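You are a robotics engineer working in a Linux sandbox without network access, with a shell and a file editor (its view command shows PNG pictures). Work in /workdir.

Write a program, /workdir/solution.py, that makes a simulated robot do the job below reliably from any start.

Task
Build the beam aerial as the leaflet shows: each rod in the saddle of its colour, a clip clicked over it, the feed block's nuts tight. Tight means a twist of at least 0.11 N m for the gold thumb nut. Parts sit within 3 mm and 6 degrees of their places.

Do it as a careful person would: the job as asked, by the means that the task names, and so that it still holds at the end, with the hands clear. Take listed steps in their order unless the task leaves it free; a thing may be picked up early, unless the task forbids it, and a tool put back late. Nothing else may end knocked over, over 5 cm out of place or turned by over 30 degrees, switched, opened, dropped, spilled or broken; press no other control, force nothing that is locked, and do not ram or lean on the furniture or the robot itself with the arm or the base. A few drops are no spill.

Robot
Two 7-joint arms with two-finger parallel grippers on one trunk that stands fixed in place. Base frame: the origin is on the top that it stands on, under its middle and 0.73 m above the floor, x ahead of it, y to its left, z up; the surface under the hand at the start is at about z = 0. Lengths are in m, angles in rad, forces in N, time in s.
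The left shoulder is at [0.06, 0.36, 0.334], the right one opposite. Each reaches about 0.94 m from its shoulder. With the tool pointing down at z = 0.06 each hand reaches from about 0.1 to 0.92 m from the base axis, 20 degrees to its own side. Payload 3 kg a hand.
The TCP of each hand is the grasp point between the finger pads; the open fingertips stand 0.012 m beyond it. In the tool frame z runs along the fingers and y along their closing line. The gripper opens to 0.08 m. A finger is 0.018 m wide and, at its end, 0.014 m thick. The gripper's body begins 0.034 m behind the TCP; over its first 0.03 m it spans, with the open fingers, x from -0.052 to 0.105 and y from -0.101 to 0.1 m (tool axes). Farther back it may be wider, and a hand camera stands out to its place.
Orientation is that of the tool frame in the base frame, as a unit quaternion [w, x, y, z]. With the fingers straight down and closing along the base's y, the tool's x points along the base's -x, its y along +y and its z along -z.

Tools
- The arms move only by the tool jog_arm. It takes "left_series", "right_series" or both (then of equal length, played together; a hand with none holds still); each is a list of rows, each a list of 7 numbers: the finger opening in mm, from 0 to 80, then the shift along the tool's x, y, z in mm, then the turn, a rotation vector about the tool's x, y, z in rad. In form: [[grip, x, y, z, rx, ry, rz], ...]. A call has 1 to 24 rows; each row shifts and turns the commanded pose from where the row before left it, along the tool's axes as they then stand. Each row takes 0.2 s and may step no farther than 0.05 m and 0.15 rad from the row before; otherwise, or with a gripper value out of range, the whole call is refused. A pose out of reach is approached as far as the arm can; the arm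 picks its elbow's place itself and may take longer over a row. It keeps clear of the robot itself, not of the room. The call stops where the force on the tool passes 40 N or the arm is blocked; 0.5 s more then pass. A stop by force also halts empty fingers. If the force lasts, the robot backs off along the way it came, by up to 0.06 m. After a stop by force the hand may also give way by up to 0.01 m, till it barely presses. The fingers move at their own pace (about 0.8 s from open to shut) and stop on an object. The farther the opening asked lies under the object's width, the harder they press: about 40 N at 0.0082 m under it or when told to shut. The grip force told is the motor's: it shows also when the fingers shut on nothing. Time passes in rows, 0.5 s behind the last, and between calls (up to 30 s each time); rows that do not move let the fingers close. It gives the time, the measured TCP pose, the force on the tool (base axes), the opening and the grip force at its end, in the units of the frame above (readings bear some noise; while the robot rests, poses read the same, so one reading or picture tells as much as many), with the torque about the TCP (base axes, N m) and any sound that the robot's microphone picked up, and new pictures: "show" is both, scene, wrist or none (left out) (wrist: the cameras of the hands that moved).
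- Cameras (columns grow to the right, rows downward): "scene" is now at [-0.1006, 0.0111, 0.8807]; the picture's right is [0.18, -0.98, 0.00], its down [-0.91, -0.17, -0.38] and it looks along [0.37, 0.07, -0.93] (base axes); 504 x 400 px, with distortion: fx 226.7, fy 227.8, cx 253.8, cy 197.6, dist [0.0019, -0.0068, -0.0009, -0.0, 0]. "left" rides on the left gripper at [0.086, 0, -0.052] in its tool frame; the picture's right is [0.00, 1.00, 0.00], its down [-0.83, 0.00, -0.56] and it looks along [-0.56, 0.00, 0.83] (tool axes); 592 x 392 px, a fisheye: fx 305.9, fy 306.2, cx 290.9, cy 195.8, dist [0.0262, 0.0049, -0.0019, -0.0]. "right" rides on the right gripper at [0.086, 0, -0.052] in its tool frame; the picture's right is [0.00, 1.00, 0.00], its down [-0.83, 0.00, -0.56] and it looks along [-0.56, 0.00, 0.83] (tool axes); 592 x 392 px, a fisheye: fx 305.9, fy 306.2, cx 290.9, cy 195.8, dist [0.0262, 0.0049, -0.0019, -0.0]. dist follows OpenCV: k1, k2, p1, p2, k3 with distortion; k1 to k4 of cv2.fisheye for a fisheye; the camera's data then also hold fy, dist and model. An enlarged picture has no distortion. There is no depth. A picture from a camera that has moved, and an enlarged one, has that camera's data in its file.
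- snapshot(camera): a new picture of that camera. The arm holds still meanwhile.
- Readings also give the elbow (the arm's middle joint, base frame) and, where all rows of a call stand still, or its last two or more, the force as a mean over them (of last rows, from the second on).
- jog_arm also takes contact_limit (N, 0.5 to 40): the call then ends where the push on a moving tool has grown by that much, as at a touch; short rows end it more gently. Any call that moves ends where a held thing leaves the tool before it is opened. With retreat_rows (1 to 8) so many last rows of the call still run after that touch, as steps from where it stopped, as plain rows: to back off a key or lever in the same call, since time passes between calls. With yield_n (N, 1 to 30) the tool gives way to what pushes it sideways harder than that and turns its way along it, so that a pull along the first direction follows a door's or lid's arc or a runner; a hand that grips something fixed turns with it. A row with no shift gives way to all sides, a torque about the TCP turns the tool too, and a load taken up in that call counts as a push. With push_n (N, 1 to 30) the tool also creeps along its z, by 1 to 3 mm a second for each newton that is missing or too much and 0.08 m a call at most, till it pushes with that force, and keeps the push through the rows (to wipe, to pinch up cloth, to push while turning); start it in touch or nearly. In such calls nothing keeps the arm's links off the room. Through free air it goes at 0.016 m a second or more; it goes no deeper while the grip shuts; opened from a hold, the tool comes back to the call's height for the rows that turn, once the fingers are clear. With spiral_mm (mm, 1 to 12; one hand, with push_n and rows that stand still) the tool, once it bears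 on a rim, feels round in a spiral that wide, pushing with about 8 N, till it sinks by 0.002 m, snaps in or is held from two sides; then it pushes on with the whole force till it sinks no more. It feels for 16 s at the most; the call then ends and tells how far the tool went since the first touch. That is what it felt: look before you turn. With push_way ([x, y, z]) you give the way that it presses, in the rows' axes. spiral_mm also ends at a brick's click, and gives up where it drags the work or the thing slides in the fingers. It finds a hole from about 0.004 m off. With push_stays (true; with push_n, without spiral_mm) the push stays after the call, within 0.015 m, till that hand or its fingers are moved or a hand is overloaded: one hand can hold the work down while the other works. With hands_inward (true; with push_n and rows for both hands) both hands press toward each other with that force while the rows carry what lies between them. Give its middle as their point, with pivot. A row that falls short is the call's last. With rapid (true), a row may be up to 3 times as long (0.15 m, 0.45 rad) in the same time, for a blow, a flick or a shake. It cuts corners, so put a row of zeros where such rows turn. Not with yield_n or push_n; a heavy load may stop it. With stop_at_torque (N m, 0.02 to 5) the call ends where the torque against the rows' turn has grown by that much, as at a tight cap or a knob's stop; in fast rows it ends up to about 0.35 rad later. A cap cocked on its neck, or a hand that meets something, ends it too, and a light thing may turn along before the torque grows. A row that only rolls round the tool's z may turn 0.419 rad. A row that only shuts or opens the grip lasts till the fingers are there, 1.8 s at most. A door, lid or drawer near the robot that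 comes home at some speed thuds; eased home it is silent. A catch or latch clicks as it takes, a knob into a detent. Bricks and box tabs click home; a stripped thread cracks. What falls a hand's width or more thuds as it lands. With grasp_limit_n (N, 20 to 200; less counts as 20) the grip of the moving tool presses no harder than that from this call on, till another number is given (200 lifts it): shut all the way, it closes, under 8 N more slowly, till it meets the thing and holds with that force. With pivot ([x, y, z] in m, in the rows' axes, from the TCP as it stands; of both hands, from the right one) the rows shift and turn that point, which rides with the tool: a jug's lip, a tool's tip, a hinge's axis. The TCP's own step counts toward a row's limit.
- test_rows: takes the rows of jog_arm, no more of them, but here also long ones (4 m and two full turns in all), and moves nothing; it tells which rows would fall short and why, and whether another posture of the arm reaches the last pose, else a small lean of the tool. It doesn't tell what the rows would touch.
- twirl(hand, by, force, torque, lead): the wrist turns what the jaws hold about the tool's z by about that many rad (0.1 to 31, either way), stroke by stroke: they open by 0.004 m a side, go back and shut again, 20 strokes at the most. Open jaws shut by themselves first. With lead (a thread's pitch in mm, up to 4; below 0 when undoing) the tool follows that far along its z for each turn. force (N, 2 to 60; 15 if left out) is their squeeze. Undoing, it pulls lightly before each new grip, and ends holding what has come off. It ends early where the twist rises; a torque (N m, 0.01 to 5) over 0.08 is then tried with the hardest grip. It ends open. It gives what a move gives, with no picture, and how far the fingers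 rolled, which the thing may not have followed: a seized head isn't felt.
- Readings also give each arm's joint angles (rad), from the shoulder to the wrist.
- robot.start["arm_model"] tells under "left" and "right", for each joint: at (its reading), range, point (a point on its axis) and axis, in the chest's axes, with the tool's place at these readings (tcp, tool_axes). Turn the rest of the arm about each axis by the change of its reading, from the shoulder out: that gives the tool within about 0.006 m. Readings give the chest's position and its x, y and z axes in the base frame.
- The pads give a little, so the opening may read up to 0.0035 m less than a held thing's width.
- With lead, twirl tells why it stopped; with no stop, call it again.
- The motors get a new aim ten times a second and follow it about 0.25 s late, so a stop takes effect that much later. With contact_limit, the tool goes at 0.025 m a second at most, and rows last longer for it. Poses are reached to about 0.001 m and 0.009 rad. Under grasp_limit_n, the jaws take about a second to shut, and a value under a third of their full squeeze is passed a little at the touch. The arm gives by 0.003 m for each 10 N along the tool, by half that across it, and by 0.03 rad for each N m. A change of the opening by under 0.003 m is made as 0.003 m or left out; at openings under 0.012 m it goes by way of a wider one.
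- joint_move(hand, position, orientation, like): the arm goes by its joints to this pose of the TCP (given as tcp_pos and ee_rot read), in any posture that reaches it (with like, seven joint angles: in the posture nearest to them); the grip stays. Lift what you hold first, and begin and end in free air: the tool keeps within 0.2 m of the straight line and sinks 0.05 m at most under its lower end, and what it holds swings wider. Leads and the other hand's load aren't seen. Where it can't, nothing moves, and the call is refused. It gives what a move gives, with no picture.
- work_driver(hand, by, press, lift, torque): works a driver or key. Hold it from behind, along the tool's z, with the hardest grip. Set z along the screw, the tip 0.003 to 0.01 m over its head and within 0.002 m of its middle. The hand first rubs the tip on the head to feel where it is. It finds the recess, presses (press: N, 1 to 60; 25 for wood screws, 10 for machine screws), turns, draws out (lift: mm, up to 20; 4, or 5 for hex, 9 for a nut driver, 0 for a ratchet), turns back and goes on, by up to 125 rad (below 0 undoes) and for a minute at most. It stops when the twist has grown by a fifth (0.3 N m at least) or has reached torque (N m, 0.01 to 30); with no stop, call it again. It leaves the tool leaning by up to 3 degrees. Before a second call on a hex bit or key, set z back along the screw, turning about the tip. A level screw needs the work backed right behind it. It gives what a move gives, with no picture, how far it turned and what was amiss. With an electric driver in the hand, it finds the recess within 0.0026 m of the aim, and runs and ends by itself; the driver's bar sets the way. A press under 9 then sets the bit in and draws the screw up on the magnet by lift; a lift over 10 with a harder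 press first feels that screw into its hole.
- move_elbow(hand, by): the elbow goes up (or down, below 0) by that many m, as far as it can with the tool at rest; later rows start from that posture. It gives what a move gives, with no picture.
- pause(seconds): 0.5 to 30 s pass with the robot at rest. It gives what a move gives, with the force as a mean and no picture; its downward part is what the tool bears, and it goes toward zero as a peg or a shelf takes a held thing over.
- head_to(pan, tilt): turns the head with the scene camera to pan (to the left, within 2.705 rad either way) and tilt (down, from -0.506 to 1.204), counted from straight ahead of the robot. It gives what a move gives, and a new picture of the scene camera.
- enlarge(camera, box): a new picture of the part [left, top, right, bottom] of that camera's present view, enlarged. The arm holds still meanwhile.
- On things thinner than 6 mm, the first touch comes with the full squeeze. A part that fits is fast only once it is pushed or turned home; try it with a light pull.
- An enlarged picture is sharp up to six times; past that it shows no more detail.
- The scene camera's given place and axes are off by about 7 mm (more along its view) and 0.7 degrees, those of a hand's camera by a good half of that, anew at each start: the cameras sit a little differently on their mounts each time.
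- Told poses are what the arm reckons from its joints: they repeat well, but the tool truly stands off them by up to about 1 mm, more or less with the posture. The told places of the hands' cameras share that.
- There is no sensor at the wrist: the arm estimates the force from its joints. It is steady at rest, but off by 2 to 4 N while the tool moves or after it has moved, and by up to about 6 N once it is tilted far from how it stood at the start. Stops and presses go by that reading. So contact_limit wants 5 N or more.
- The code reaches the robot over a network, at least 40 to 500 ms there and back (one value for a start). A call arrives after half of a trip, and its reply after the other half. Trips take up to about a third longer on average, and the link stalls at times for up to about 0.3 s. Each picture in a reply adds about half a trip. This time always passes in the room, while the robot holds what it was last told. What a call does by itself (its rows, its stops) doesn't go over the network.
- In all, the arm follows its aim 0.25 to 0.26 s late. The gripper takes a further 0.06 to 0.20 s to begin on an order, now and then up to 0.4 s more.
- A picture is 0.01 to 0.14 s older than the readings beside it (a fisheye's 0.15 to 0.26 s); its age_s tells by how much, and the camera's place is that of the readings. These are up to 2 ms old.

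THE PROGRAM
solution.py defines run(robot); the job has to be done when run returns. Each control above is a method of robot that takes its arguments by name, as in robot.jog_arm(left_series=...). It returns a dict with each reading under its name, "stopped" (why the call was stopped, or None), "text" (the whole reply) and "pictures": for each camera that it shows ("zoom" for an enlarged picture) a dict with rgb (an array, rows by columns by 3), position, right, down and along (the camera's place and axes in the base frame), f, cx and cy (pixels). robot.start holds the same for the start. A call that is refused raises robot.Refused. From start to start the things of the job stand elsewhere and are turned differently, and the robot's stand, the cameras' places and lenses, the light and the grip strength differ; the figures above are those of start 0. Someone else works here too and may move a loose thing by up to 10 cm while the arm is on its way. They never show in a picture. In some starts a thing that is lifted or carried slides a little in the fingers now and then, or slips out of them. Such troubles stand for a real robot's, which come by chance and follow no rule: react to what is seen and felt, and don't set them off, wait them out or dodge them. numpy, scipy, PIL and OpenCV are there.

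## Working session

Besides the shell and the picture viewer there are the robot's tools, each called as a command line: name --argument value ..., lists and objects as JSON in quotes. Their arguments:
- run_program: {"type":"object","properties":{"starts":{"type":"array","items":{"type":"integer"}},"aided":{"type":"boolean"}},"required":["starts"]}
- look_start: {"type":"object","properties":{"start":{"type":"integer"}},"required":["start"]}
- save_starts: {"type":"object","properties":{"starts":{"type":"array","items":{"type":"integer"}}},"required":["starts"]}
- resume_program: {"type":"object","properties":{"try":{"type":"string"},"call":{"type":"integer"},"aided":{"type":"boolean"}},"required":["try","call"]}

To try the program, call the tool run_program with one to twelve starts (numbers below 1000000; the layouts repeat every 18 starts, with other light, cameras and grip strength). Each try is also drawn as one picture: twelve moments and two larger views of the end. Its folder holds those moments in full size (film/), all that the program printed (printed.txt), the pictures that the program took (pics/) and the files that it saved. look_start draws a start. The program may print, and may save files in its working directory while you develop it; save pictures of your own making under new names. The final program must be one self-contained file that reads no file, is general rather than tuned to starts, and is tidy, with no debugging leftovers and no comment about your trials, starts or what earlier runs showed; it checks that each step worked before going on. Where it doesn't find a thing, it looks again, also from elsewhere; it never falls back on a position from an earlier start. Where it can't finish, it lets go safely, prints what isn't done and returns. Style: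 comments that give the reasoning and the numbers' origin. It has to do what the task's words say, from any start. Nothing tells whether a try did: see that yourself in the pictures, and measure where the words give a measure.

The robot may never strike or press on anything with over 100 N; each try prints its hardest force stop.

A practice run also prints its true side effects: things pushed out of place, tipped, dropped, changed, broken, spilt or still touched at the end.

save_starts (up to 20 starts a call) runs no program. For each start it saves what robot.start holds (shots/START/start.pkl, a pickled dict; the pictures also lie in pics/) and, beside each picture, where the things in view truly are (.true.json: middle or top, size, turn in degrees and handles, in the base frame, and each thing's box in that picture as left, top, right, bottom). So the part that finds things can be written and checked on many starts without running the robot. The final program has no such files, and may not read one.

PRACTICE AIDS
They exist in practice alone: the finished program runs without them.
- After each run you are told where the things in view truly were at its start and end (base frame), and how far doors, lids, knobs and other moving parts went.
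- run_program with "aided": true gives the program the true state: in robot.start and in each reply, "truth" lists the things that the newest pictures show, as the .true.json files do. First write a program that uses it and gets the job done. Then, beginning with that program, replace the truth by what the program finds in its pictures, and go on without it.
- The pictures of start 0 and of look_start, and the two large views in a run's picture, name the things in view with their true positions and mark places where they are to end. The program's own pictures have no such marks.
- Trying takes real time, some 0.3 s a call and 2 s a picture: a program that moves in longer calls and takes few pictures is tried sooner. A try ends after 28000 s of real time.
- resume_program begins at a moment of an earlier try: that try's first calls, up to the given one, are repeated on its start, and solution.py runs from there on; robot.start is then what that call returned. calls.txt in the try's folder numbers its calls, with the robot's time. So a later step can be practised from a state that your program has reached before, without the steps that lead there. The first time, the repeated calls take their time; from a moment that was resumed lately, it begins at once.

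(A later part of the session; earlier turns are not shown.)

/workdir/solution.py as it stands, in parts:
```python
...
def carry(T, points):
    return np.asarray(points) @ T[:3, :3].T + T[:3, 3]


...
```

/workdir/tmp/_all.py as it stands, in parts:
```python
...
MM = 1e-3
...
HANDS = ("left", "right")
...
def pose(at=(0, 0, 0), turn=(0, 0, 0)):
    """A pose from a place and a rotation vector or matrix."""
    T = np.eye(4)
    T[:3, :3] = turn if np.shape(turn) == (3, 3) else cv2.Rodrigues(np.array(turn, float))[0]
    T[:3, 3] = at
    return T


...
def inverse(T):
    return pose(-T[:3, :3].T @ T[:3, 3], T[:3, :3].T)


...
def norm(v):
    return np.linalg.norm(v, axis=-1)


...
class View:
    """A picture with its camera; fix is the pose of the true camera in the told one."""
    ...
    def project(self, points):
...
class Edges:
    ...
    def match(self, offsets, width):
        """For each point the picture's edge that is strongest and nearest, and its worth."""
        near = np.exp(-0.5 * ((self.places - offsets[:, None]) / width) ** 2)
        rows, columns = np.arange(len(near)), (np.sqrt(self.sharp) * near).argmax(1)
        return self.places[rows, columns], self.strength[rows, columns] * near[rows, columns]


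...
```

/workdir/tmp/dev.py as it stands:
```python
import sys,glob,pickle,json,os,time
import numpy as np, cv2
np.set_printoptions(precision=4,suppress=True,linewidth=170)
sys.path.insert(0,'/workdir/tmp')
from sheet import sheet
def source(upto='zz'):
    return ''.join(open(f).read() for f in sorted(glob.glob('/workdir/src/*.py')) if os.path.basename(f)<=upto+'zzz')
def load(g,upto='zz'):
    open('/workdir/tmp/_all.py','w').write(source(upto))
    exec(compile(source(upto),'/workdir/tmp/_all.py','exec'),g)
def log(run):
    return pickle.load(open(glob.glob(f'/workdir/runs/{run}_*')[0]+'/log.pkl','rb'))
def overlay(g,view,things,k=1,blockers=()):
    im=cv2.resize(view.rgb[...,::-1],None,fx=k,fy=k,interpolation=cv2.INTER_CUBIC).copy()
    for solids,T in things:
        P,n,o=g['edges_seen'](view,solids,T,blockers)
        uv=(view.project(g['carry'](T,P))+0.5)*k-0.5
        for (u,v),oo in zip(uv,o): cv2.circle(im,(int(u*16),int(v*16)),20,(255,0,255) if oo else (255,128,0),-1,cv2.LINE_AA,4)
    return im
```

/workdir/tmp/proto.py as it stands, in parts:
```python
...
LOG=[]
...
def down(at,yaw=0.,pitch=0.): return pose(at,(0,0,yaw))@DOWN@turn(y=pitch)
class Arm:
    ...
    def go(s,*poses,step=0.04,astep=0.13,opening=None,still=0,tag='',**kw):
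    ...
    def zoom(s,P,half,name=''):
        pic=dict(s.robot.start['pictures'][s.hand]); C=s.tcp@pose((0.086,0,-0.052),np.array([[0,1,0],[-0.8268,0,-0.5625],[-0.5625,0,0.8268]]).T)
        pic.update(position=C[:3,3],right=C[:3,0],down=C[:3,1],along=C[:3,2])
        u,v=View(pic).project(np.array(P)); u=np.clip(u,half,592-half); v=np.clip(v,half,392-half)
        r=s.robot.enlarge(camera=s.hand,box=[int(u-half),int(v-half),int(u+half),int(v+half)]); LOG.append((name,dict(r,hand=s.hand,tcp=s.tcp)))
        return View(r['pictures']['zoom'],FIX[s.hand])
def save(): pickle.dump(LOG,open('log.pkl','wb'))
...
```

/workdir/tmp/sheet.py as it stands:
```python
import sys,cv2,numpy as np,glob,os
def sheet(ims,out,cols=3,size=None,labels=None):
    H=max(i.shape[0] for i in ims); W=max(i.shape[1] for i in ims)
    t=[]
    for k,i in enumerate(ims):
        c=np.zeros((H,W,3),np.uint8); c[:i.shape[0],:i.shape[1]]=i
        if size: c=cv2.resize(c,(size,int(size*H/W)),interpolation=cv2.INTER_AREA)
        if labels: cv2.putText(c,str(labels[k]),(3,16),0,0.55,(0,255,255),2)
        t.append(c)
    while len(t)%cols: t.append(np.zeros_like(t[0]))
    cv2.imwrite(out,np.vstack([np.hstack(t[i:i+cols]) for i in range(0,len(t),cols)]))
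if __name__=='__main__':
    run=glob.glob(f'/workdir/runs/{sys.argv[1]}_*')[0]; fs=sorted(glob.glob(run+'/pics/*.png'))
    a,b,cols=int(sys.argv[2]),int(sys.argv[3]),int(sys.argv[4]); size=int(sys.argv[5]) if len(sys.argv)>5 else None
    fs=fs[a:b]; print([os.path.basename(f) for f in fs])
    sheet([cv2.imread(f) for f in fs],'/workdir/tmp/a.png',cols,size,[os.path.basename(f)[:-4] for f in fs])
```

```bash
cd /workdir; cat runs/010*/printed.txt | cut -c1-400; head -30 tmp/top.txt; python3 tmp/sheet.py 010 0 30 5 380
```

```text
back left t 154.4 [380.  133.7  83. ] err [0.  0.3 0.2] [  -0.2   -2.1 -116.3] F [0.8, -0.4, 0.6] M [0.09, 0.21, -0.12] w 0.0264 0.0 []
[0.492 0.124 0.115 2.749 0.    0.262 1.646]
fwd left t 159.3 [380.1 133.8  83.2] err [0.1 0.4 0.4] [ -0.1  -0.9 -68.1] F [-0.2, 3.9, 2.0] M [0.15, 0.17, -0.08] w 0.0163 19.2 []
[-0.517  0.265  0.986  2.71  -0.646  0.347 -3.337]
twirl left t 213.3 [380.  132.8  82.4] err [0. 0. 0.] [0. 0. 0.] F [-0.9, -0.2, 0.5] M [0.07, -0.04, -0.17] w 0.0271 0.1 ['fingers rolled: 8.273', 'strokes: 6', 'stopped: the twist at the wrist rose to the torque asked for']
nut [ 0.12777697 -0.08554053 -0.03903081]
twirl left t 225.3 [379.8 132.6  82.1] err [0. 0. 0.] [0. 0. 0.] F [-0.7, 0.4, -1.4] M [0.05, 0.0, -0.09] w 0.0264 0.0 ['fingers rolled: 0.035', 'strokes: 2', 'stopped: the twist at the wrist rose to the torque asked for']
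free left t 226.8 [379.7 133.  151.9] err [-0.1  0.4 -0.2] [ 0.  -0.1  0. ] F [0.4, 0.2, -0.1] M [0.12, 0.09, -0.09] w 0.0264 0.1 []
free left t 231.4 [348.8 400.7 299.9] err [-1.2  0.7 -0.1] [-0.2 -0.1 -0. ] F [-0.4, -1.4, 0.9] M [0.15, -0.11, -0.22] w 0.0264 0.1 []
free right t 234.5 [201.  -75.1 109.4] err [-0.5 -0.6 -0.1] [-0.4 -0.2  0. ] F [0.2, 0.2, 1.5] M [-0.19, 0.01, -0.04] w 0.0299 0.0 []
[ 0.20141177 -0.07446349  0.007     ] 0.8439286872206863
 right t 236.1 [201.3 -74.4  39.7] err [-0.1  0.1  0.2] [ 0.1 -0.1  0.1] F [1.8, -0.7, 1.8] M [0.11, 0.2, 0.21] w 0.0299 0.0 []
 right t 237.6 [201.2 -74.4  19.6] err [-0.2  0.1  0.1] [ 0.1 -0.1  0.1] F [-0.3, -0.3, 0.2] M [-0.04, -0.05, 0.16] w 0.0299 0.0 []
grip right t 239.0 [201.2 -74.4  19.6] err [-0.2  0.1  0.1] [ 0.1 -0.1  0.1] F [0.6, -0.2, 1.7] M [-0.05, -0.01, 0.13] w 0.0132 39.9 []
free right t 242.1 [ 380.2 -126.6   96.1] err [-0.3  0.3 -0.8] [0.  0.1 0.1] F [0.5, -0.1, 0.5] M [-0.07, 0.21, 0.01] w 0.0132 40.5 []
held 0.7551199992810794 [-0.32975264 -1.14076963 -0.43100828] [ 0.23181436  1.08126558 -0.09381835]
 right t 244.9 [ 379.2 -125.9   80.4] err [-0.7 -0.1 -0.1] [-0.1  0.3  0.1] F [1.1, -0.5, 0.7] M [-0.03, 0.12, 0.0] w 0.0132 40.2 []
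 right t 247.3 [ 380.2 -125.6   73.5] err [0.3 0.2 4. ] [ 0.  -0.1  0.1] F [0.4, -0.5, 3.4] M [-0.04, 0.06, 0.02] w 0.0132 39.3 ["stopped in row 6 (right hand): the force on the tool changed by as much as was asked; the commanded pose now lies on the row's line, as far along as the tool got"]
left to go [0.25835542 0.18993222 2.00367841]
grip right t 248.6 [ 380.  -126.2   73.5] err [-0.2 -0.6  0. ] [0. 0. 0.] F [-0.1, 0.3, 2.5] M [-0.12, 0.0, 0.02] w 0.0301 0.0 []
free right t 249.8 [ 379.3 -127.   133.1] err [-0.7 -0.8 -0.4] [ 0.1 -0.1  0. ] F [-1.7, 0.1, 0.2] M [-0.13, -0.08, 0.14] w 0.0301 0.1 []
free right t 253.8 [266.5 -14.1 110.4] err [0.2 0.2 0.4] [-0.  -0.3  0.1] F [1.5, 0.2, 0.8] M [-0.2, 0.33, -0.15] w 0.042 0.1 []
 right t 255.3 [266.6 -14.7  39.6] err [ 0.3 -0.4 -0.4] [-0.  -0.3 -0.1] F [0.0, 0.7, 2.0] M [-0.11, 0.1, 0.03] w 0.042 0.1 []
 right t 256.9 [266.7 -14.5  20.3] err [ 0.4 -0.2  0.3] [-0.1  0.2 -0. ] F [1.1, -1.7, 2.0] M [0.05, 0.2, 0.18] w 0.042 0.1 []
grip right t 258.5 [266.6 -14.6  20. ] err [ 0.3 -0.3 -0. ] [-0.1  0.2 -0. ] F [0.8, -1.7, 2.0] M [0.07, 0.18, 0.17] w 0.0264 40.1 []
every row is in reach
free right t 260.6 [ 219.4 -129.8   49.3] err [-0.6  0.2 -0.7] [ 0.   0.4 -0.1] F [-0.2, 0.0, 1.4] M [-0.15, 0.15, -0.04] w 0.0264 39.9 []
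 right t 263.1 [ 220.2 -129.9   20.2] err [0.2 0.1 1.2] [ 0.   0.4 -0.1] F [0.5, 0.9, 1.0] M [-0.18, 0.29, -0.02] w 0.0264 40.3 ["stopped in row 7 (right hand): the force on the tool changed by as much as was asked; the commanded pose now lies on the row's line, as far along as the tool got"]
grip right t 264.3 [ 220.1 -129.9   20.1] err [-0.1  0.  -0.1] [ 0.  -0.5 -0. ] F [0.7, 0.1, -0.6] M [-0.13, 0.3, 0.03] w 0.0425 0.1 []
free right t 265.7 [ 219.5 -130.1   56.9] err [ -0.6  -0.2 -23.2] [ 0.   0.1 -0.1] F [-0.9, 0.2, 1.2] M [-0.09, -0.13, 0.01] w 0.0425 0.0 ["right hand out of reach, approached as far as the arm can: row 2 (row 2: the arm would meet the robot's body; short by 0.022 m and 0.0 rad)"]
[ 0.21944273 -0.12981655  0.008     ] 0.9220723955861606
tool z [ 0.49307486 -0.58626041 -0.64278761] web [-6.43663517e-01  7.65308616e-01  6.12323400e-17]
free right t 268.3 [ 214.4 -123.1   58.2] err [0.1 0.6 0.7] [-0.4 -0.3  0.3] F [2.5, -0.3, 1.2] M [0.0, 0.23, -0.16] w 0.0425 0.1 []
[ 0.939  0.284  0.37   2.677 -0.92   1.079 -0.12 ]
 right t 271.0 [ 215.  -123.7   17.6] err [ 0.7 -0.   0.1] [-0.2 -0.3  0. ] F [1.8, -1.6, 3.5] M [0.16, 0.28, -0.06] w 0.0425 0.1 []
grip right t 272.9 [ 214.9 -123.7   17.6] err [ 0.6 -0.   0.1] [-0.2 -0.4  0.1] F [1.8, -1.4, 3.6] M [0.16, 0.28, -0.07] w 0.0264 40.4 []
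free right t 279.3 [ 225.  -135.2   49.8] err [0.3 0.9 0.4] [-0.1 -0.4 -0.2] F [-0.9, -1.4, -0.8] M [0.1, 0.19, 0.03] w 0.0264 40.1 []
[ 1.089  0.101 -0.229  2.902  1.499  0.527 -2.866] [[ 5.58743739e-01 -7.66173539e-01 -3.17464237e-01  2.24674729e-01]
 [-6.65976209e-01 -6.42633685e-01  3.78810818e-01 -1.36057664e-01]
 [-4.94248038e-01 -2.34543712e-04 -8.69320897e-01  1.93928829e-02]
 [ 0.00000000e+00  0.00000000e+00  0.00000000e+00  1.00000000e+00]]
 right t 281.7 [ 224.2 -136.9   20.1] err [-0.5 -0.8  0.2] [ 0.  -0.1 -0.1] F [0.6, -1.5, 2.2] M [0.09, 0.02, 0.04] w 0.0264 40.2 ["stopped in row 6 (right hand): the force on the tool changed by as much as was asked; the commanded pose now lies on the row's line, as far along as the tool got"]
grip right t 283.4 [ 224.1 -136.9   20.1] err [-0.1  0.   0. ] [0. 0. 0.] F [0.2, -1.3, 1.3] M [0.09, 0.01, 0.01] w 0.0425 0.0 []
free right t 287.5 [ 220.2 -130.    79.8] err [ 0.8 -0.2 -0.5] [-0.   0.3  0. ] F [0.9, -1.5, 1.3] M [0.04, 0.24, 0.01] w 0.0425 0.0 []
[ 2.09832548 -3.77803946  0.        ] 0.8688935049865473
 right t 288.9 [ 221.9 -133.1   40.7] err [ 0.4  0.5 -0.1] [ 0.3 -0.1  0.3] F [-0.8, 0.4, 0.6] M [-0.3, 0.26, 0.02] w 0.0425 0.0 []
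 right t 290.5 [ 221.3 -133.4   20.4] err [-0.2  0.2 -0.4] [ 0.2 -0.1  0.3] F [-0.1, 0.1, 2.3] M [-0.26, 0.19, 0.07] w 0.0425 0.1 []
grip right t 291.8 [ 221.4 -133.6   20.4] err [-0.1 -0.  -0.4] [ 0.2 -0.1  0.3] F [0.0, 0.4, 2.2] M [-0.28, 0.2, 0.07] w 0.0264 40.1 []
free right t 296.8 [ 381.3 -126.3   98. ] err [0.3 0.5 0.3] [-0.1  0.1  0.3] F [-0.1, -1.4, 1.1] M [-0.01, -0.01, 0.06] w 0.0264 39.7 []
held 0.8128459293032443 [-1.14912168 -0.79113367  0.01459039] [-0.01947869  0.18577572 -0.20737442]
 right t 298.8 [ 380.  -125.4   82.3] err [0.2 0.6 0.6] [ 0.  -0.2  0.1] F [-1.0, -0.7, 1.7] M [0.05, 0.01, 0.06] w 0.0264 39.7 []
 right t 301.3 [ 379.9 -125.4   73.8] err [0.1 0.6 5.1] [ 0.  -0.2  0.1] F [0.3, -1.5, 2.1] M [-0.01, 0.18, 0.0] w 0.0264 39.9 ["stopped in row 7 (right hand): the force on the tool changed by as much as was asked; the commanded pose now lies on the row's line, as far along as the tool got"]
left to go [0.08949699 0.62933252 1.05928308]
 right t 304.0 [ 380.1 -125.4   73.6] err [ 0.2  0.  -0.2] [0. 0. 0.] F [-1.1, -1.9, 7.8] M [-0.01, 0.22, -0.01] w 0.0264 40.1 []
left to go [0.28949699 0.62933252 0.85928308]
 right t 306.3 [ 380.1 -125.4   73.4] err [ 0.   0.  -0.2] [ 0.  -0.  -0.1] F [-3.7, -2.3, 16.9] M [-0.02, 0.24, -0.03] w 0.0264 40.6 []
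left to go [0.28949699 0.62933252 0.65928308]
 right t 308.7 [ 379.9 -125.5   72.5] err [-0.2 -0.1 -0.9] [0.1 0.1 0.1] F [-6.2, -1.6, 26.0] M [-0.15, 0.3, 0.06] w 0.0264 39.8 ['heard: snap']
left to go [ 0.08949699  0.52933252 -0.24071692]
 right t 311.2 [ 379.8 -125.5   72.6] err [-0.1  0.  -3.9] [ 0.  -0.1  0. ] F [-2.3, -1.3, 13.7] M [-0.13, 0.29, 0.06] w 0.0264 39.5 []
left to go [-0.01050301  0.52933252 -0.14071692]
grip right t 312.7 [ 379.8 -125.5   72.5] err [-0.1  0.  -4. ] [-0.1 -0.1 -0. ] F [0.7, -0.4, 0.5] M [-0.12, 0.23, 0.02] w 0.0425 0.0 []
free right t 313.9 [ 379.6 -125.4  124.6] err [-0.2  0.1 -7.9] [0.1 0.  0. ] F [0.1, -1.2, 1.2] M [0.05, 0.13, 0.0] w 0.0425 0.1 []
0.00 0.00 0.04 2/134 1868
0.00 0.00 0.04 2/134 1871
0.00 0.00 0.04 2/134 1873
0.00 0.00 0.04 2/134 1875
0.00 0.00 0.04 2/134 1877
0.00 0.00 0.03 1/134 1879
0.00 0.00 0.03 1/131 1881
0.00 0.00 0.03 1/131 1883
0.00 0.00 0.03 1/131 1885
0.00 0.00 0.03 1/131 1887
0.00 0.00 0.03 1/129 1889
0.00 0.00 0.03 1/129 1891
S  %CPU  %MEM     TIME+ COMMAND
  442 root      20   0   23092  17424   5612 S   0.2   0.4   0:07.45 python3.13
 1695 root      20   0       0      0      0 I   0.2   0.0   0:00.98 kdamond.0
    1 root      10 -10   64876  13016  10128 S   0.1   0.3   0:06.79 process_a+
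%Cpu(s):  0.3 us,  0.1 sy,  0.0 ni, 99.6 id,  0.0 wa,  0.0 hi,  0.0 si,  0.0 st 
  PID USER      PR  NI    VIRT    RES    SHR S  %CPU  %MEM     TIME+ COMMAND
  442 root      20   0   23092  17424   5612 S   0.2   0.4   0:07.49 python3.13
    1 root      10 -10   65624  13396  10128 S   0.1   0.3   0:06.82 process_a+
 1695 root      20   0       0      0      0 I   0.1   0.0   0:01.01 kdamond.0
%Cpu(s):  0.0 us,  0.1 sy,  0.0 ni, 99.9 id,  0.0 wa,  0.0 hi,  0.0 si,  0.0 st 
  PID USER      PR  NI    VIRT    RES    SHR S  %CPU  %MEM     TIME+ COMMAND
  442 root      20   0   23092  17424   5612 S   0.2   0.4   0:07.54 python3.13
    1 root      10 -10   65624  13396  10128 S   0.2   0.3   0:06.86 process_a+
 1695 root      20   0       0      0      0 I   0.1   0.0   0:01.04 kdamond.0
%Cpu(s):  0.1 us,  0.2 sy,  0.0 ni, 99.7 id,  0.0 wa,  0.0 hi,  0.0 si,  0.0 st 
  PID USER      PR  NI    VIRT    RES    SHR S  %CPU  %MEM     TIME+ COMMAND
  442 root      20   0   23092  17424   5612 S   0.2   0.4   0:07.59 python3.13
    1 root      10 -10   64828  12992  10128 S   0.1   0.3   0:06.89 process_a+
['049_zoom.png', '052_zoom.png', '055_zoom.png', '059_zoom.png', '065_zoom.png', '067_zoom.png', '071_zoom.png', '074_zoom.png', '083_zoom.png', '086_zoom.png', '089_zoom.png', '092_zoom.png', '095_zoom.png', '097_zoom.png', '102_zoom.png', '105_zoom.png', '107_zoom.png', '111_zoom.png', '115_zoom.png']
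```

View /workdir/tmp/a.png

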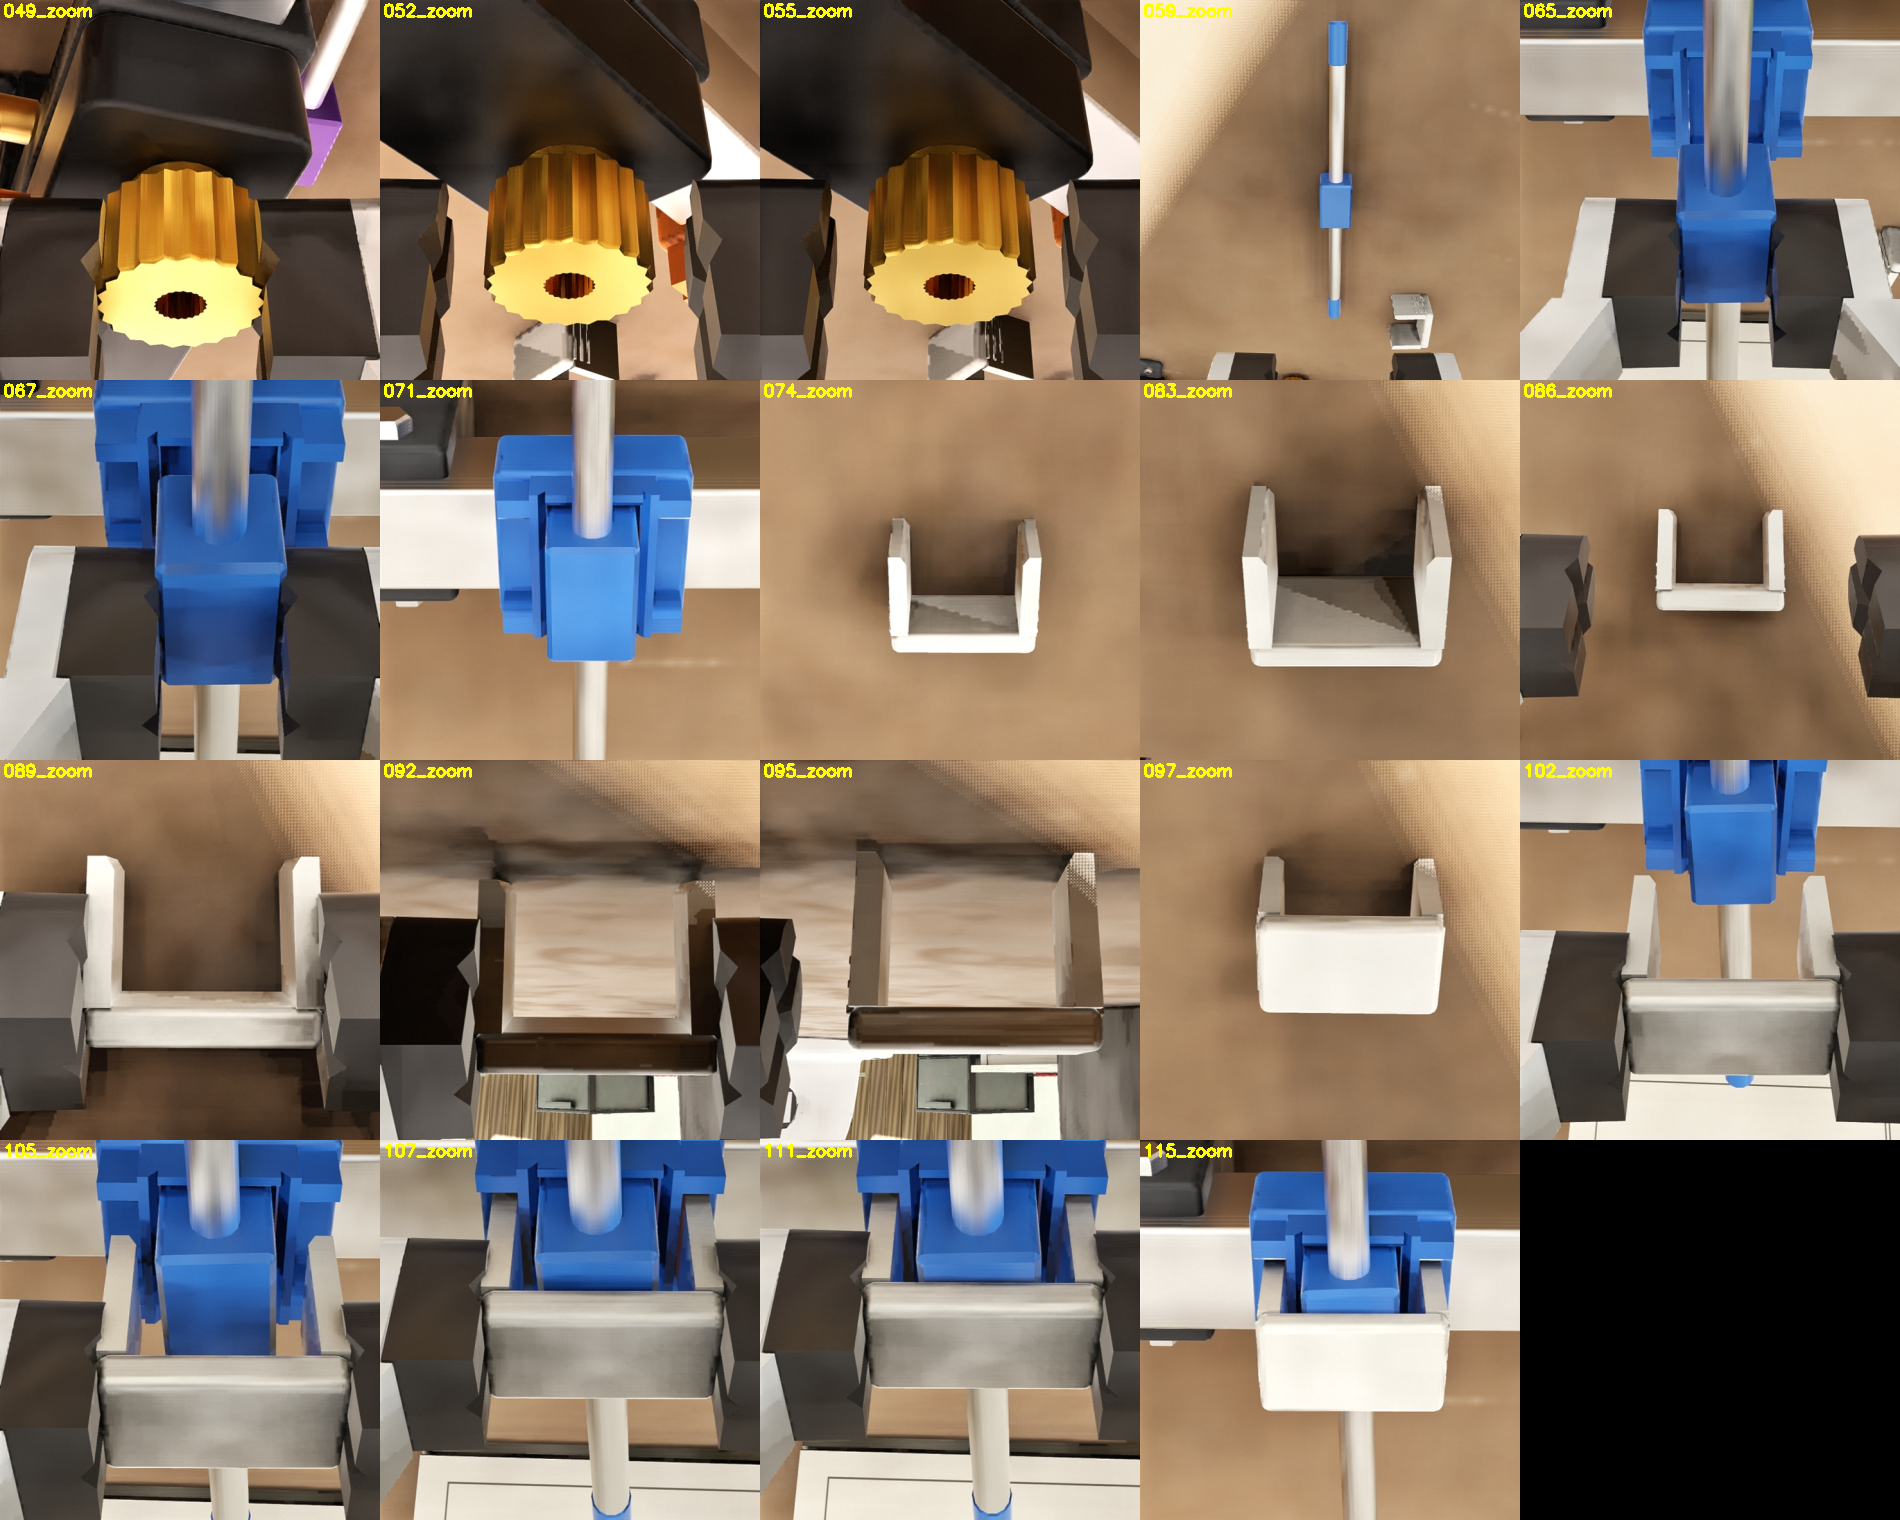

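save_starts --starts '[25,31,42,60,77,94,111,128,145,162,179,196]'

```text
shots/25: start.pkl, pics/000_scene.true.json, pics/000_right.true.json, pics/000_left.true.json
shots/31: start.pkl, pics/000_scene.true.json, pics/000_right.true.json, pics/000_left.true.json
shots/42: start.pkl, pics/000_scene.true.json, pics/000_right.true.json, pics/000_left.true.json
shots/60: start.pkl, pics/000_scene.true.json, pics/000_right.true.json, pics/000_left.true.json
shots/77: start.pkl, pics/000_scene.true.json, pics/000_right.true.json, pics/000_left.true.json
shots/94: start.pkl, pics/000_scene.true.json, pics/000_right.true.json, pics/000_left.true.json
shots/111: start.pkl, pics/000_scene.true.json, pics/000_right.true.json, pics/000_left.true.json
shots/128: start.pkl, pics/000_scene.true.json, pics/000_right.true.json, pics/000_left.true.json
shots/145: start.pkl, pics/000_scene.true.json, pics/000_right.true.json, pics/000_left.true.json
shots/162: start.pkl, pics/000_scene.true.json, pics/000_right.true.json, pics/000_left.true.json
shots/179: start.pkl, pics/000_scene.true.json, pics/000_right.true.json, pics/000_left.true.json
shots/196: start.pkl, pics/000_scene.true.json, pics/000_right.true.json, pics/000_left.true.json
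```

```bash
cd /workdir; python3 - <<'E'
import sys; sys.path.insert(0,'tmp')
from dev import *
S=[25,31,42,60,77,94,111,128,145,162,179,196]
sheet([pickle.load(open(f'shots/{s}/start.pkl','rb'))['pictures']['scene']['rgb'][...,::-1] for s in S],'tmp/a.png',4,None,[f'{s} L{s%18}' for s in S])
E
```

```text
(no output)
```

View /workdir/tmp/a.png

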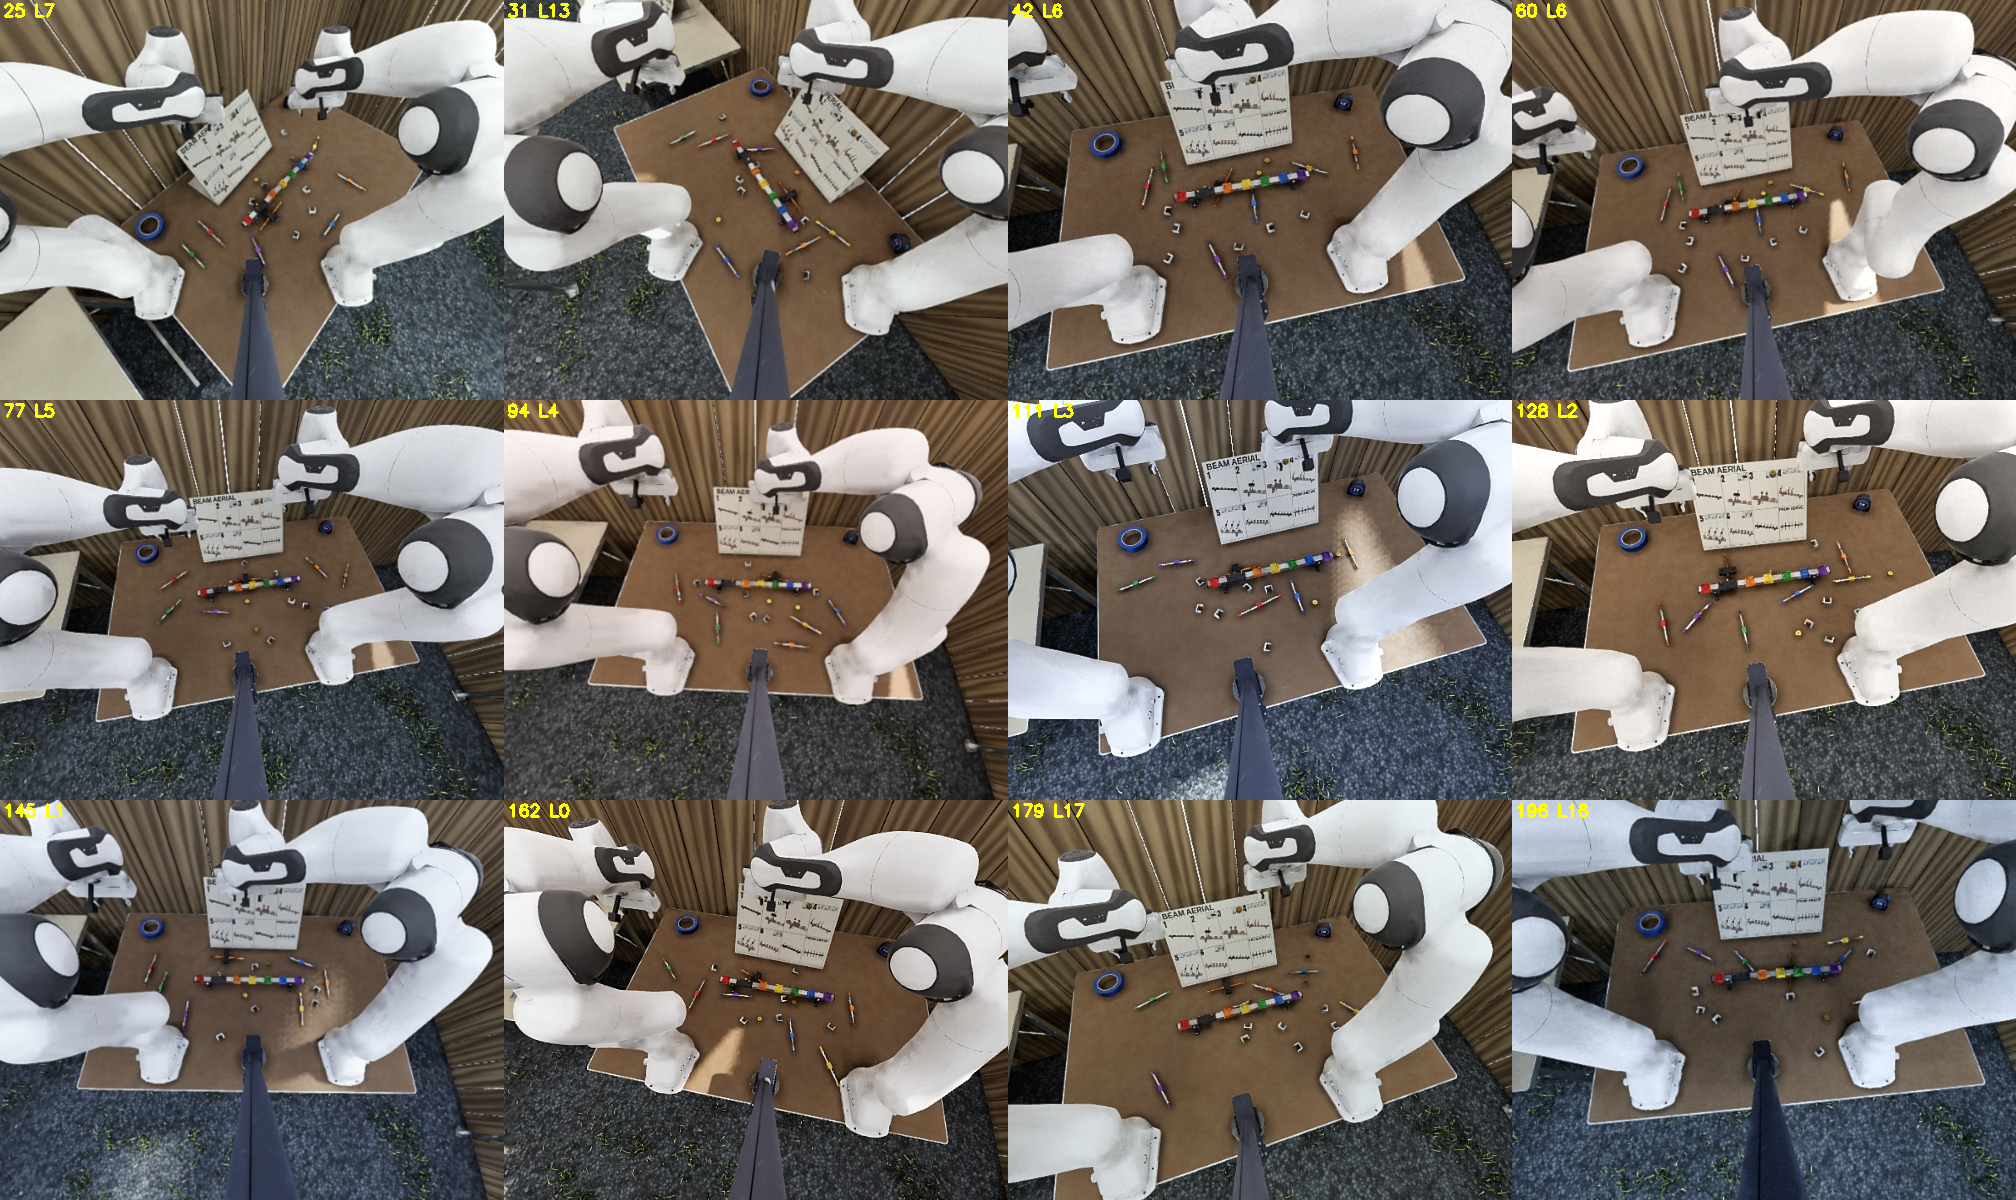

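```bash
cd /workdir; cat > tmp/t4.py <<'E'
from dev import *; load(globals())
ims=[]
for s in range(18):
    st=pickle.load(open(f'shots/{s}/start.pkl','rb')); v=View(st['pictures']['scene'])
    X,Y=np.meshgrid(np.arange(1.1,-0.4,-0.004),np.arange(0.9,-0.9,-0.004),indexing='ij')
    uv=v.project(np.dstack([X,Y,0*X])).astype(np.float32)
    im=cv2.remap(v.rgb[...,::-1].copy(),uv,None,cv2.INTER_LINEAR)
    px=lambda x,y:(int((0.9-y)/0.004),int((1.1-x)/0.004))
    for g in np.arange(-0.8,1.1,0.2):
        for h in np.arange(-0.8,1.1,0.2): cv2.circle(im,px(g,h),1,(0,255,255),-1)
    cv2.circle(im,px(0,0),3,(0,0,255),-1)
    ims.append(im)
sheet([ims[i] for i in (0,3,6,7,9,10,11,12,13,14,15,17)],'tmp/a.png',4,None,(0,3,6,7,9,10,11,12,13,14,15,17))
import re
for blk in open('tmp/truth.txt').read().split('START ')[1:]:
    L=blk.split('\n'); it=[]
    for l in L[1:]:
        m=re.match(r'\s+(.*?) (\[.*?\]) (\[.*?\]) (\S+)',l)
        if m: it.append((m[1],np.array(eval(m[2])),float(m[4])))
    oth=[i for i in it if 'tape' in i[0] or 'leaflet' in i[0]]; parts=[i for i in it if i not in oth] if 0 else [i for i in it if not('tape' in i[0] or 'leaflet' in i[0])]
    print(L[0][:2],len(parts),[(o[0][:9],o[1][:2].tolist(),o[2],round(float(min(norm(p[1][:2]-o[1][:2]) for p in parts)),3)) for o in oth])
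E
python3 tmp/t4.py
```

```text
0  15 [('aerial le', [0.648, 0.03], -92.0, 0.168)]
1  15 [('aerial le', [0.623, 0.003], -91.0, 0.2)]
2  15 [('aerial le', [0.667, -0.076], -92.0, 0.241)]
3  15 [('masking t', [0.68, 0.32], -90.0, 0.207)]
4  15 [('aerial le', [0.677, 0.02], -90.0, 0.173)]
5  13 [('aerial le', [0.677, -0.08], -90.0, 0.142), ('masking t', [0.68, 0.42], -90.0, 0.232), ('tape meas', [0.69, -0.56], -120.0, 0.268)]
6  15 [('aerial le', [0.586, -0.04], -87.0, 0.181)]
7  15 [('aerial le', [0.563, 0.077], -40.0, 0.155)]
8  15 [('aerial le', [0.677, -0.13], -90.0, 0.233)]
9  15 [('aerial le', [0.667, -0.022], -90.0, 0.195)]
10 15 [('aerial le', [0.677, -0.03], -90.0, 0.147)]
11 14 [('aerial le', [0.678, -0.197], -90.0, 0.205), ('masking t', [0.68, 0.32], -90.0, 0.268)]
12 14 [('aerial le', [0.616, 0.008], -91.0, 0.203), ('masking t', [0.63, 0.47], -90.0, 0.318)]
13 15 [('aerial le', [0.563, -0.111], -135.0, 0.134)]
14 15 [('aerial le', [0.646, -0.056], -92.0, 0.176)]
15 15 [('aerial le', [0.677, -0.18], -90.0, 0.233)]
16 15 [('aerial le', [0.627, -0.08], -90.0, 0.171)]
17 15 [('aerial le', [0.677, -0.08], -90.0, 0.155)]
```

View /workdir/tmp/a.png

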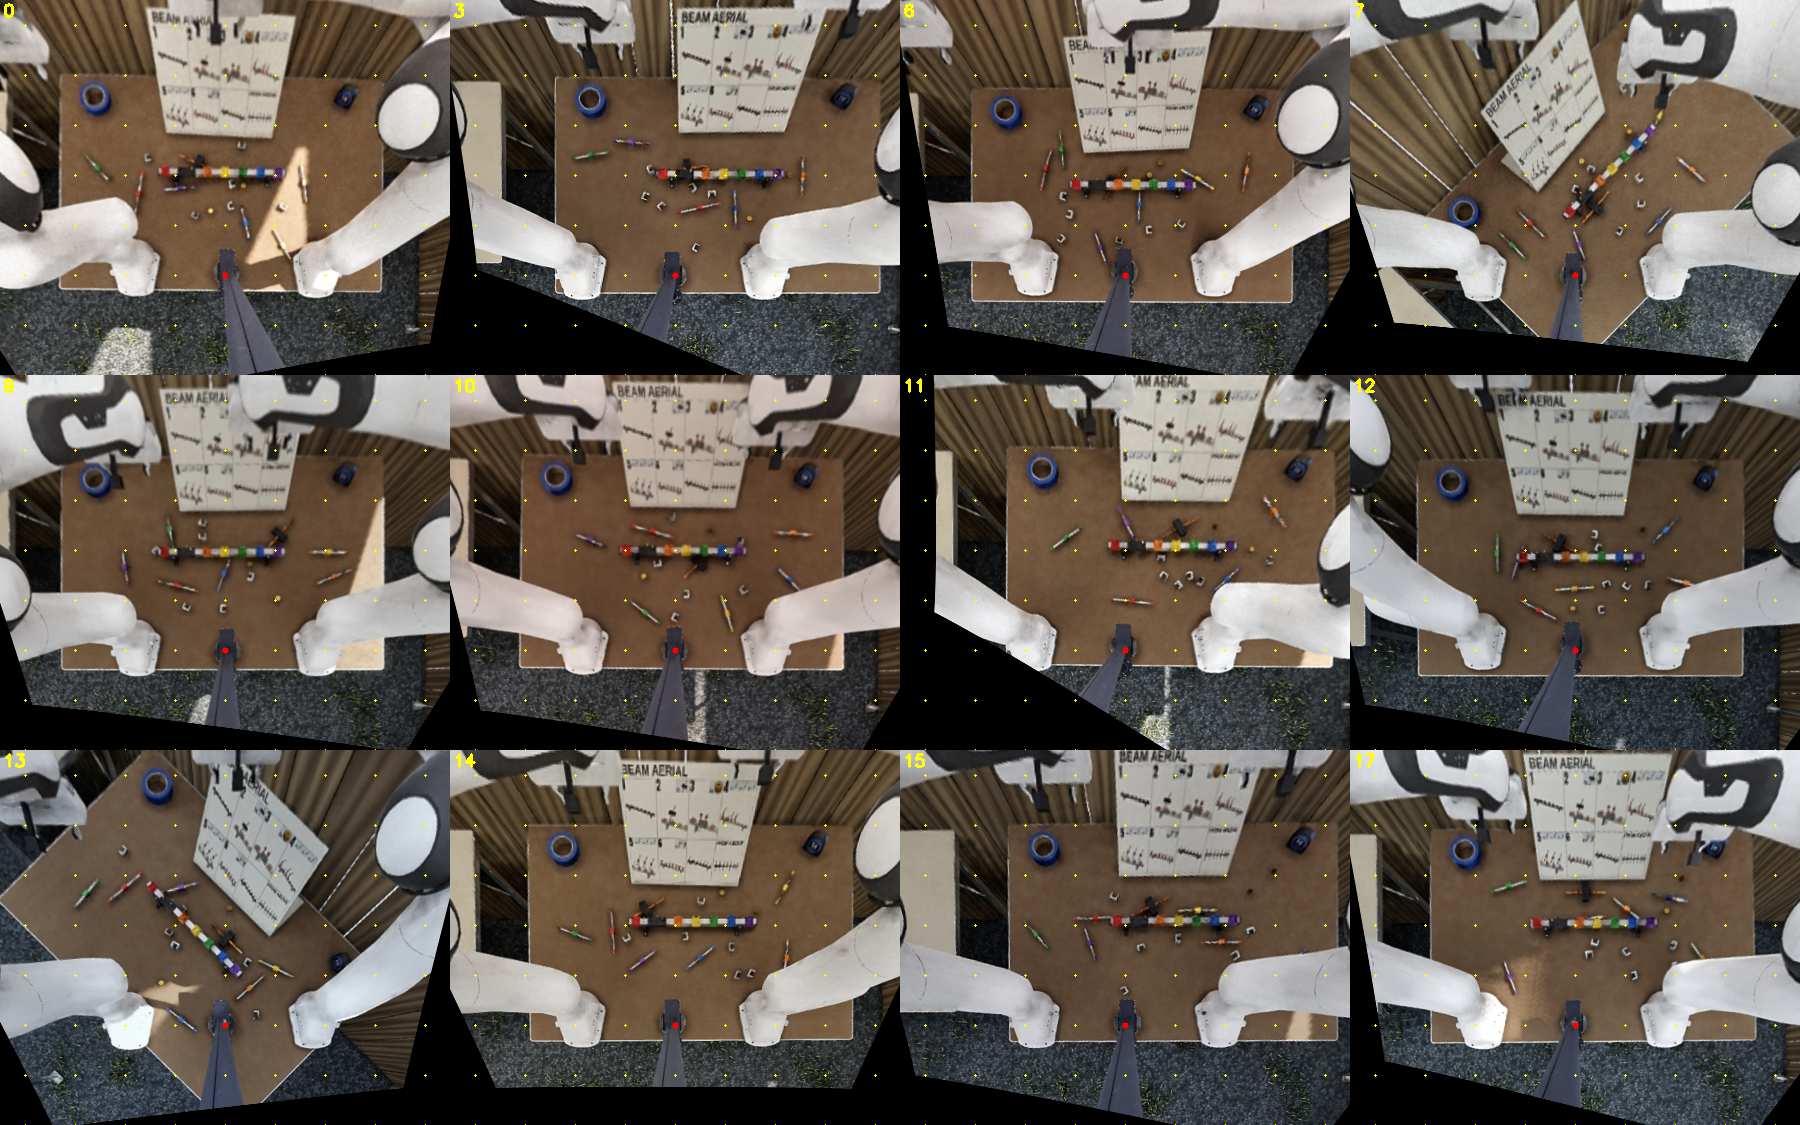

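```bash
cd /workdir; python3 - <<'E'
import sys; sys.path.insert(0,'tmp')
from dev import *
for run in ('003','004','005'):
    try: L=log(run)
    except Exception as e: print(run,e); continue
    print(run,[(k,n,list(r.get('pictures',{}).keys())) for k,(n,r) in enumerate(L)])
load(globals())
for s in (0,1,2,25,31):
  st=pickle.load(open(f'shots/{s}/start.pkl','rb'))
  for h in HANDS:
    w,x,y,z=st[h+'_ee_rot']; T=pose(st[h+'_tcp_pos'],Rotation.from_quat([x,y,z,w]).as_matrix()); print(s,h,(inverse(T)@View(st['pictures'][h]).told)[:3,3]/MM)
E
cat tmp/tri.py; ls runs/005*/pics runs/003*/pics | grep png | tr '\n' ' '
```

```text
003 [(0, '', ['zoom']), (1, '', ['zoom']), (2, '', ['right']), (3, '', ['zoom']), (4, '', ['zoom']), (5, '', ['zoom']), (6, '', ['zoom']), (7, '', ['right']), (8, '', ['right']), (9, '', ['zoom'])]
004 [(0, 'saddle', ['zoom']), (1, 'saddle', ['zoom']), (2, 'saddlewide', ['zoom']), (3, 'saddle', ['zoom']), (4, 'saddle', ['zoom']), (5, 'saddlewide', ['zoom']), (6, 'saddle', ['zoom']), (7, 'saddle', ['zoom']), (8, 'saddlewide', ['zoom']), (9, 'seat', ['zoom']), (10, 'seat', ['zoom']), (11, 'seat', ['zoom']), (12, 'clip', ['zoom']), (13, 'nut', ['zoom']), (14, 'rod', ['zoom']), (15, 'clip', ['zoom']), (16, 'nut', ['zoom']), (17, 'rod', ['zoom']), (18, 'hand', ['zoom'])]
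005 [Errno 2] No such file or directory: '/workdir/runs/005_start0/log.pkl'
0 left [ 86.7  -1.3 -50.3]
0 right [ 85.8     -0.696  -52.0015]
1 left [ 85.2978  -1.1706 -50.3   ]
1 right [ 85.    0.1 -51.7]
2 left [ 86.5     -1.6    -50.0731]
2 right [ 86.   -0.6 -52.1]
25 left [ 85.3  -0.7 -50.7]
25 right [ 85.601    0.4288 -51.8   ]
31 left [ 84.7   0.6 -50.3]
31 right [ 86.0043   0.9596 -51.7978]
import cv2,numpy as np,pickle,sys
sys.path.insert(0,'/workdir/tmp'); from base import *
np.set_printoptions(precision=4,suppress=True,linewidth=150)
L=pickle.load(open('runs/004_start0/log.pkl','rb'))
P=[r['pictures']['zoom'] for n,r in L]
for i,(n,r) in enumerate(L): print(i,n,P[i]['f'],P[i]['cx'],P[i]['cy'],P[i]['position'],r.get('box'))
def ray(p,u,v):
    d=p['right']*(u-p['cx'])/p['f']+p['down']*(v-p['cy'])/p['f']+p['along']; return p['position'],d/np.linalg.norm(d)
def tri(obs):
    A=0;b=0
    for i,u,v in obs:
        o,d=ray(P[i],u,v); M=np.eye(3)-np.outer(d,d); A=A+M; b=b+M@o
    X=np.linalg.solve(A,b); return X,[np.round(project(P[i],X)[0]-[u,v],1) for i,u,v in obs]
def onz(i,u,v,z):
    o,d=ray(P[i],u,v); return o+d*(z-o[2])/d[2]
# outer top corners of the guide posts, far side
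print(tri([(0,212,388),(1,803-592,304),(3,209,847-592)]))
print(tri([(0,487,389),(1,1081-592,304),(3,491,847-592)]))
print(tri([(0,211,141),(1,797-592,88),(3,197,689-592)]))
print(tri([(0,488,141),(1,1095-592,88),(3,515,689-592)]))
# stud tips
k=592/480
print(tri([(9,219*k,195*k),(10,(699-480)*k,220*k),(11,(1179-960)*k,250*k)]))
print(tri([(9,441*k,197*k),(10,(926-480)*k,219*k),(11,(1407-960)*k,250*k)]))
print(tri([(10,(700-480)*k,160*k),(11,(1181-960)*k,150*k)]))
print(tri([(10,(901-480)*k,159*k),(11,(1394-960)*k,150*k)]))
000_left.png 000_right.png 000_scene.png 002_zoom.png 003_zoom.png 006_right.png 007_zoom.png 008_zoom.png 009_zoom.png 010_zoom.png 012_right.png 015_right.png 016_zoom.png 000_left.png 000_right.png 000_scene.png 
```

```bash
cd /workdir; cat > tmp/e3.py <<'E'
def run(robot):
    try: main(robot)
    finally: save()
def main(robot):
    L,R=Arm(robot,'left'),Arm(robot,'right')
    L.go(down((0.40,0.42,0.42)),tag='free')
    R.go(down((0.53,0.03,0.42)),down((0.36,-0.02,0.30),0),opening=30,tag='free')
    # left camera looks at the right hand from the side
    L.go(down((0.36,0.30,0.33),-np.pi/2,-0.0),tag='free')
    L.go(down((0.36,0.30,0.25),-np.pi/2,-0.62),tag='free')
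    for yaw in (0,np.pi/2,-np.pi/2):
        R.go(down((0.36,-0.02,0.17),yaw),tag='free')
        L.zoom((0.36,-0.02,0.25),150,'side'); LOG[-1][1]['other']=R.tcp
        L.zoom(carry(R.tcp,(0.05,0,-0.04)),80,'side'); LOG[-1][1]['other']=R.tcp
E
cat src/*.py tmp/proto.py tmp/e3.py > solution.py
```

```text
(no output)
```

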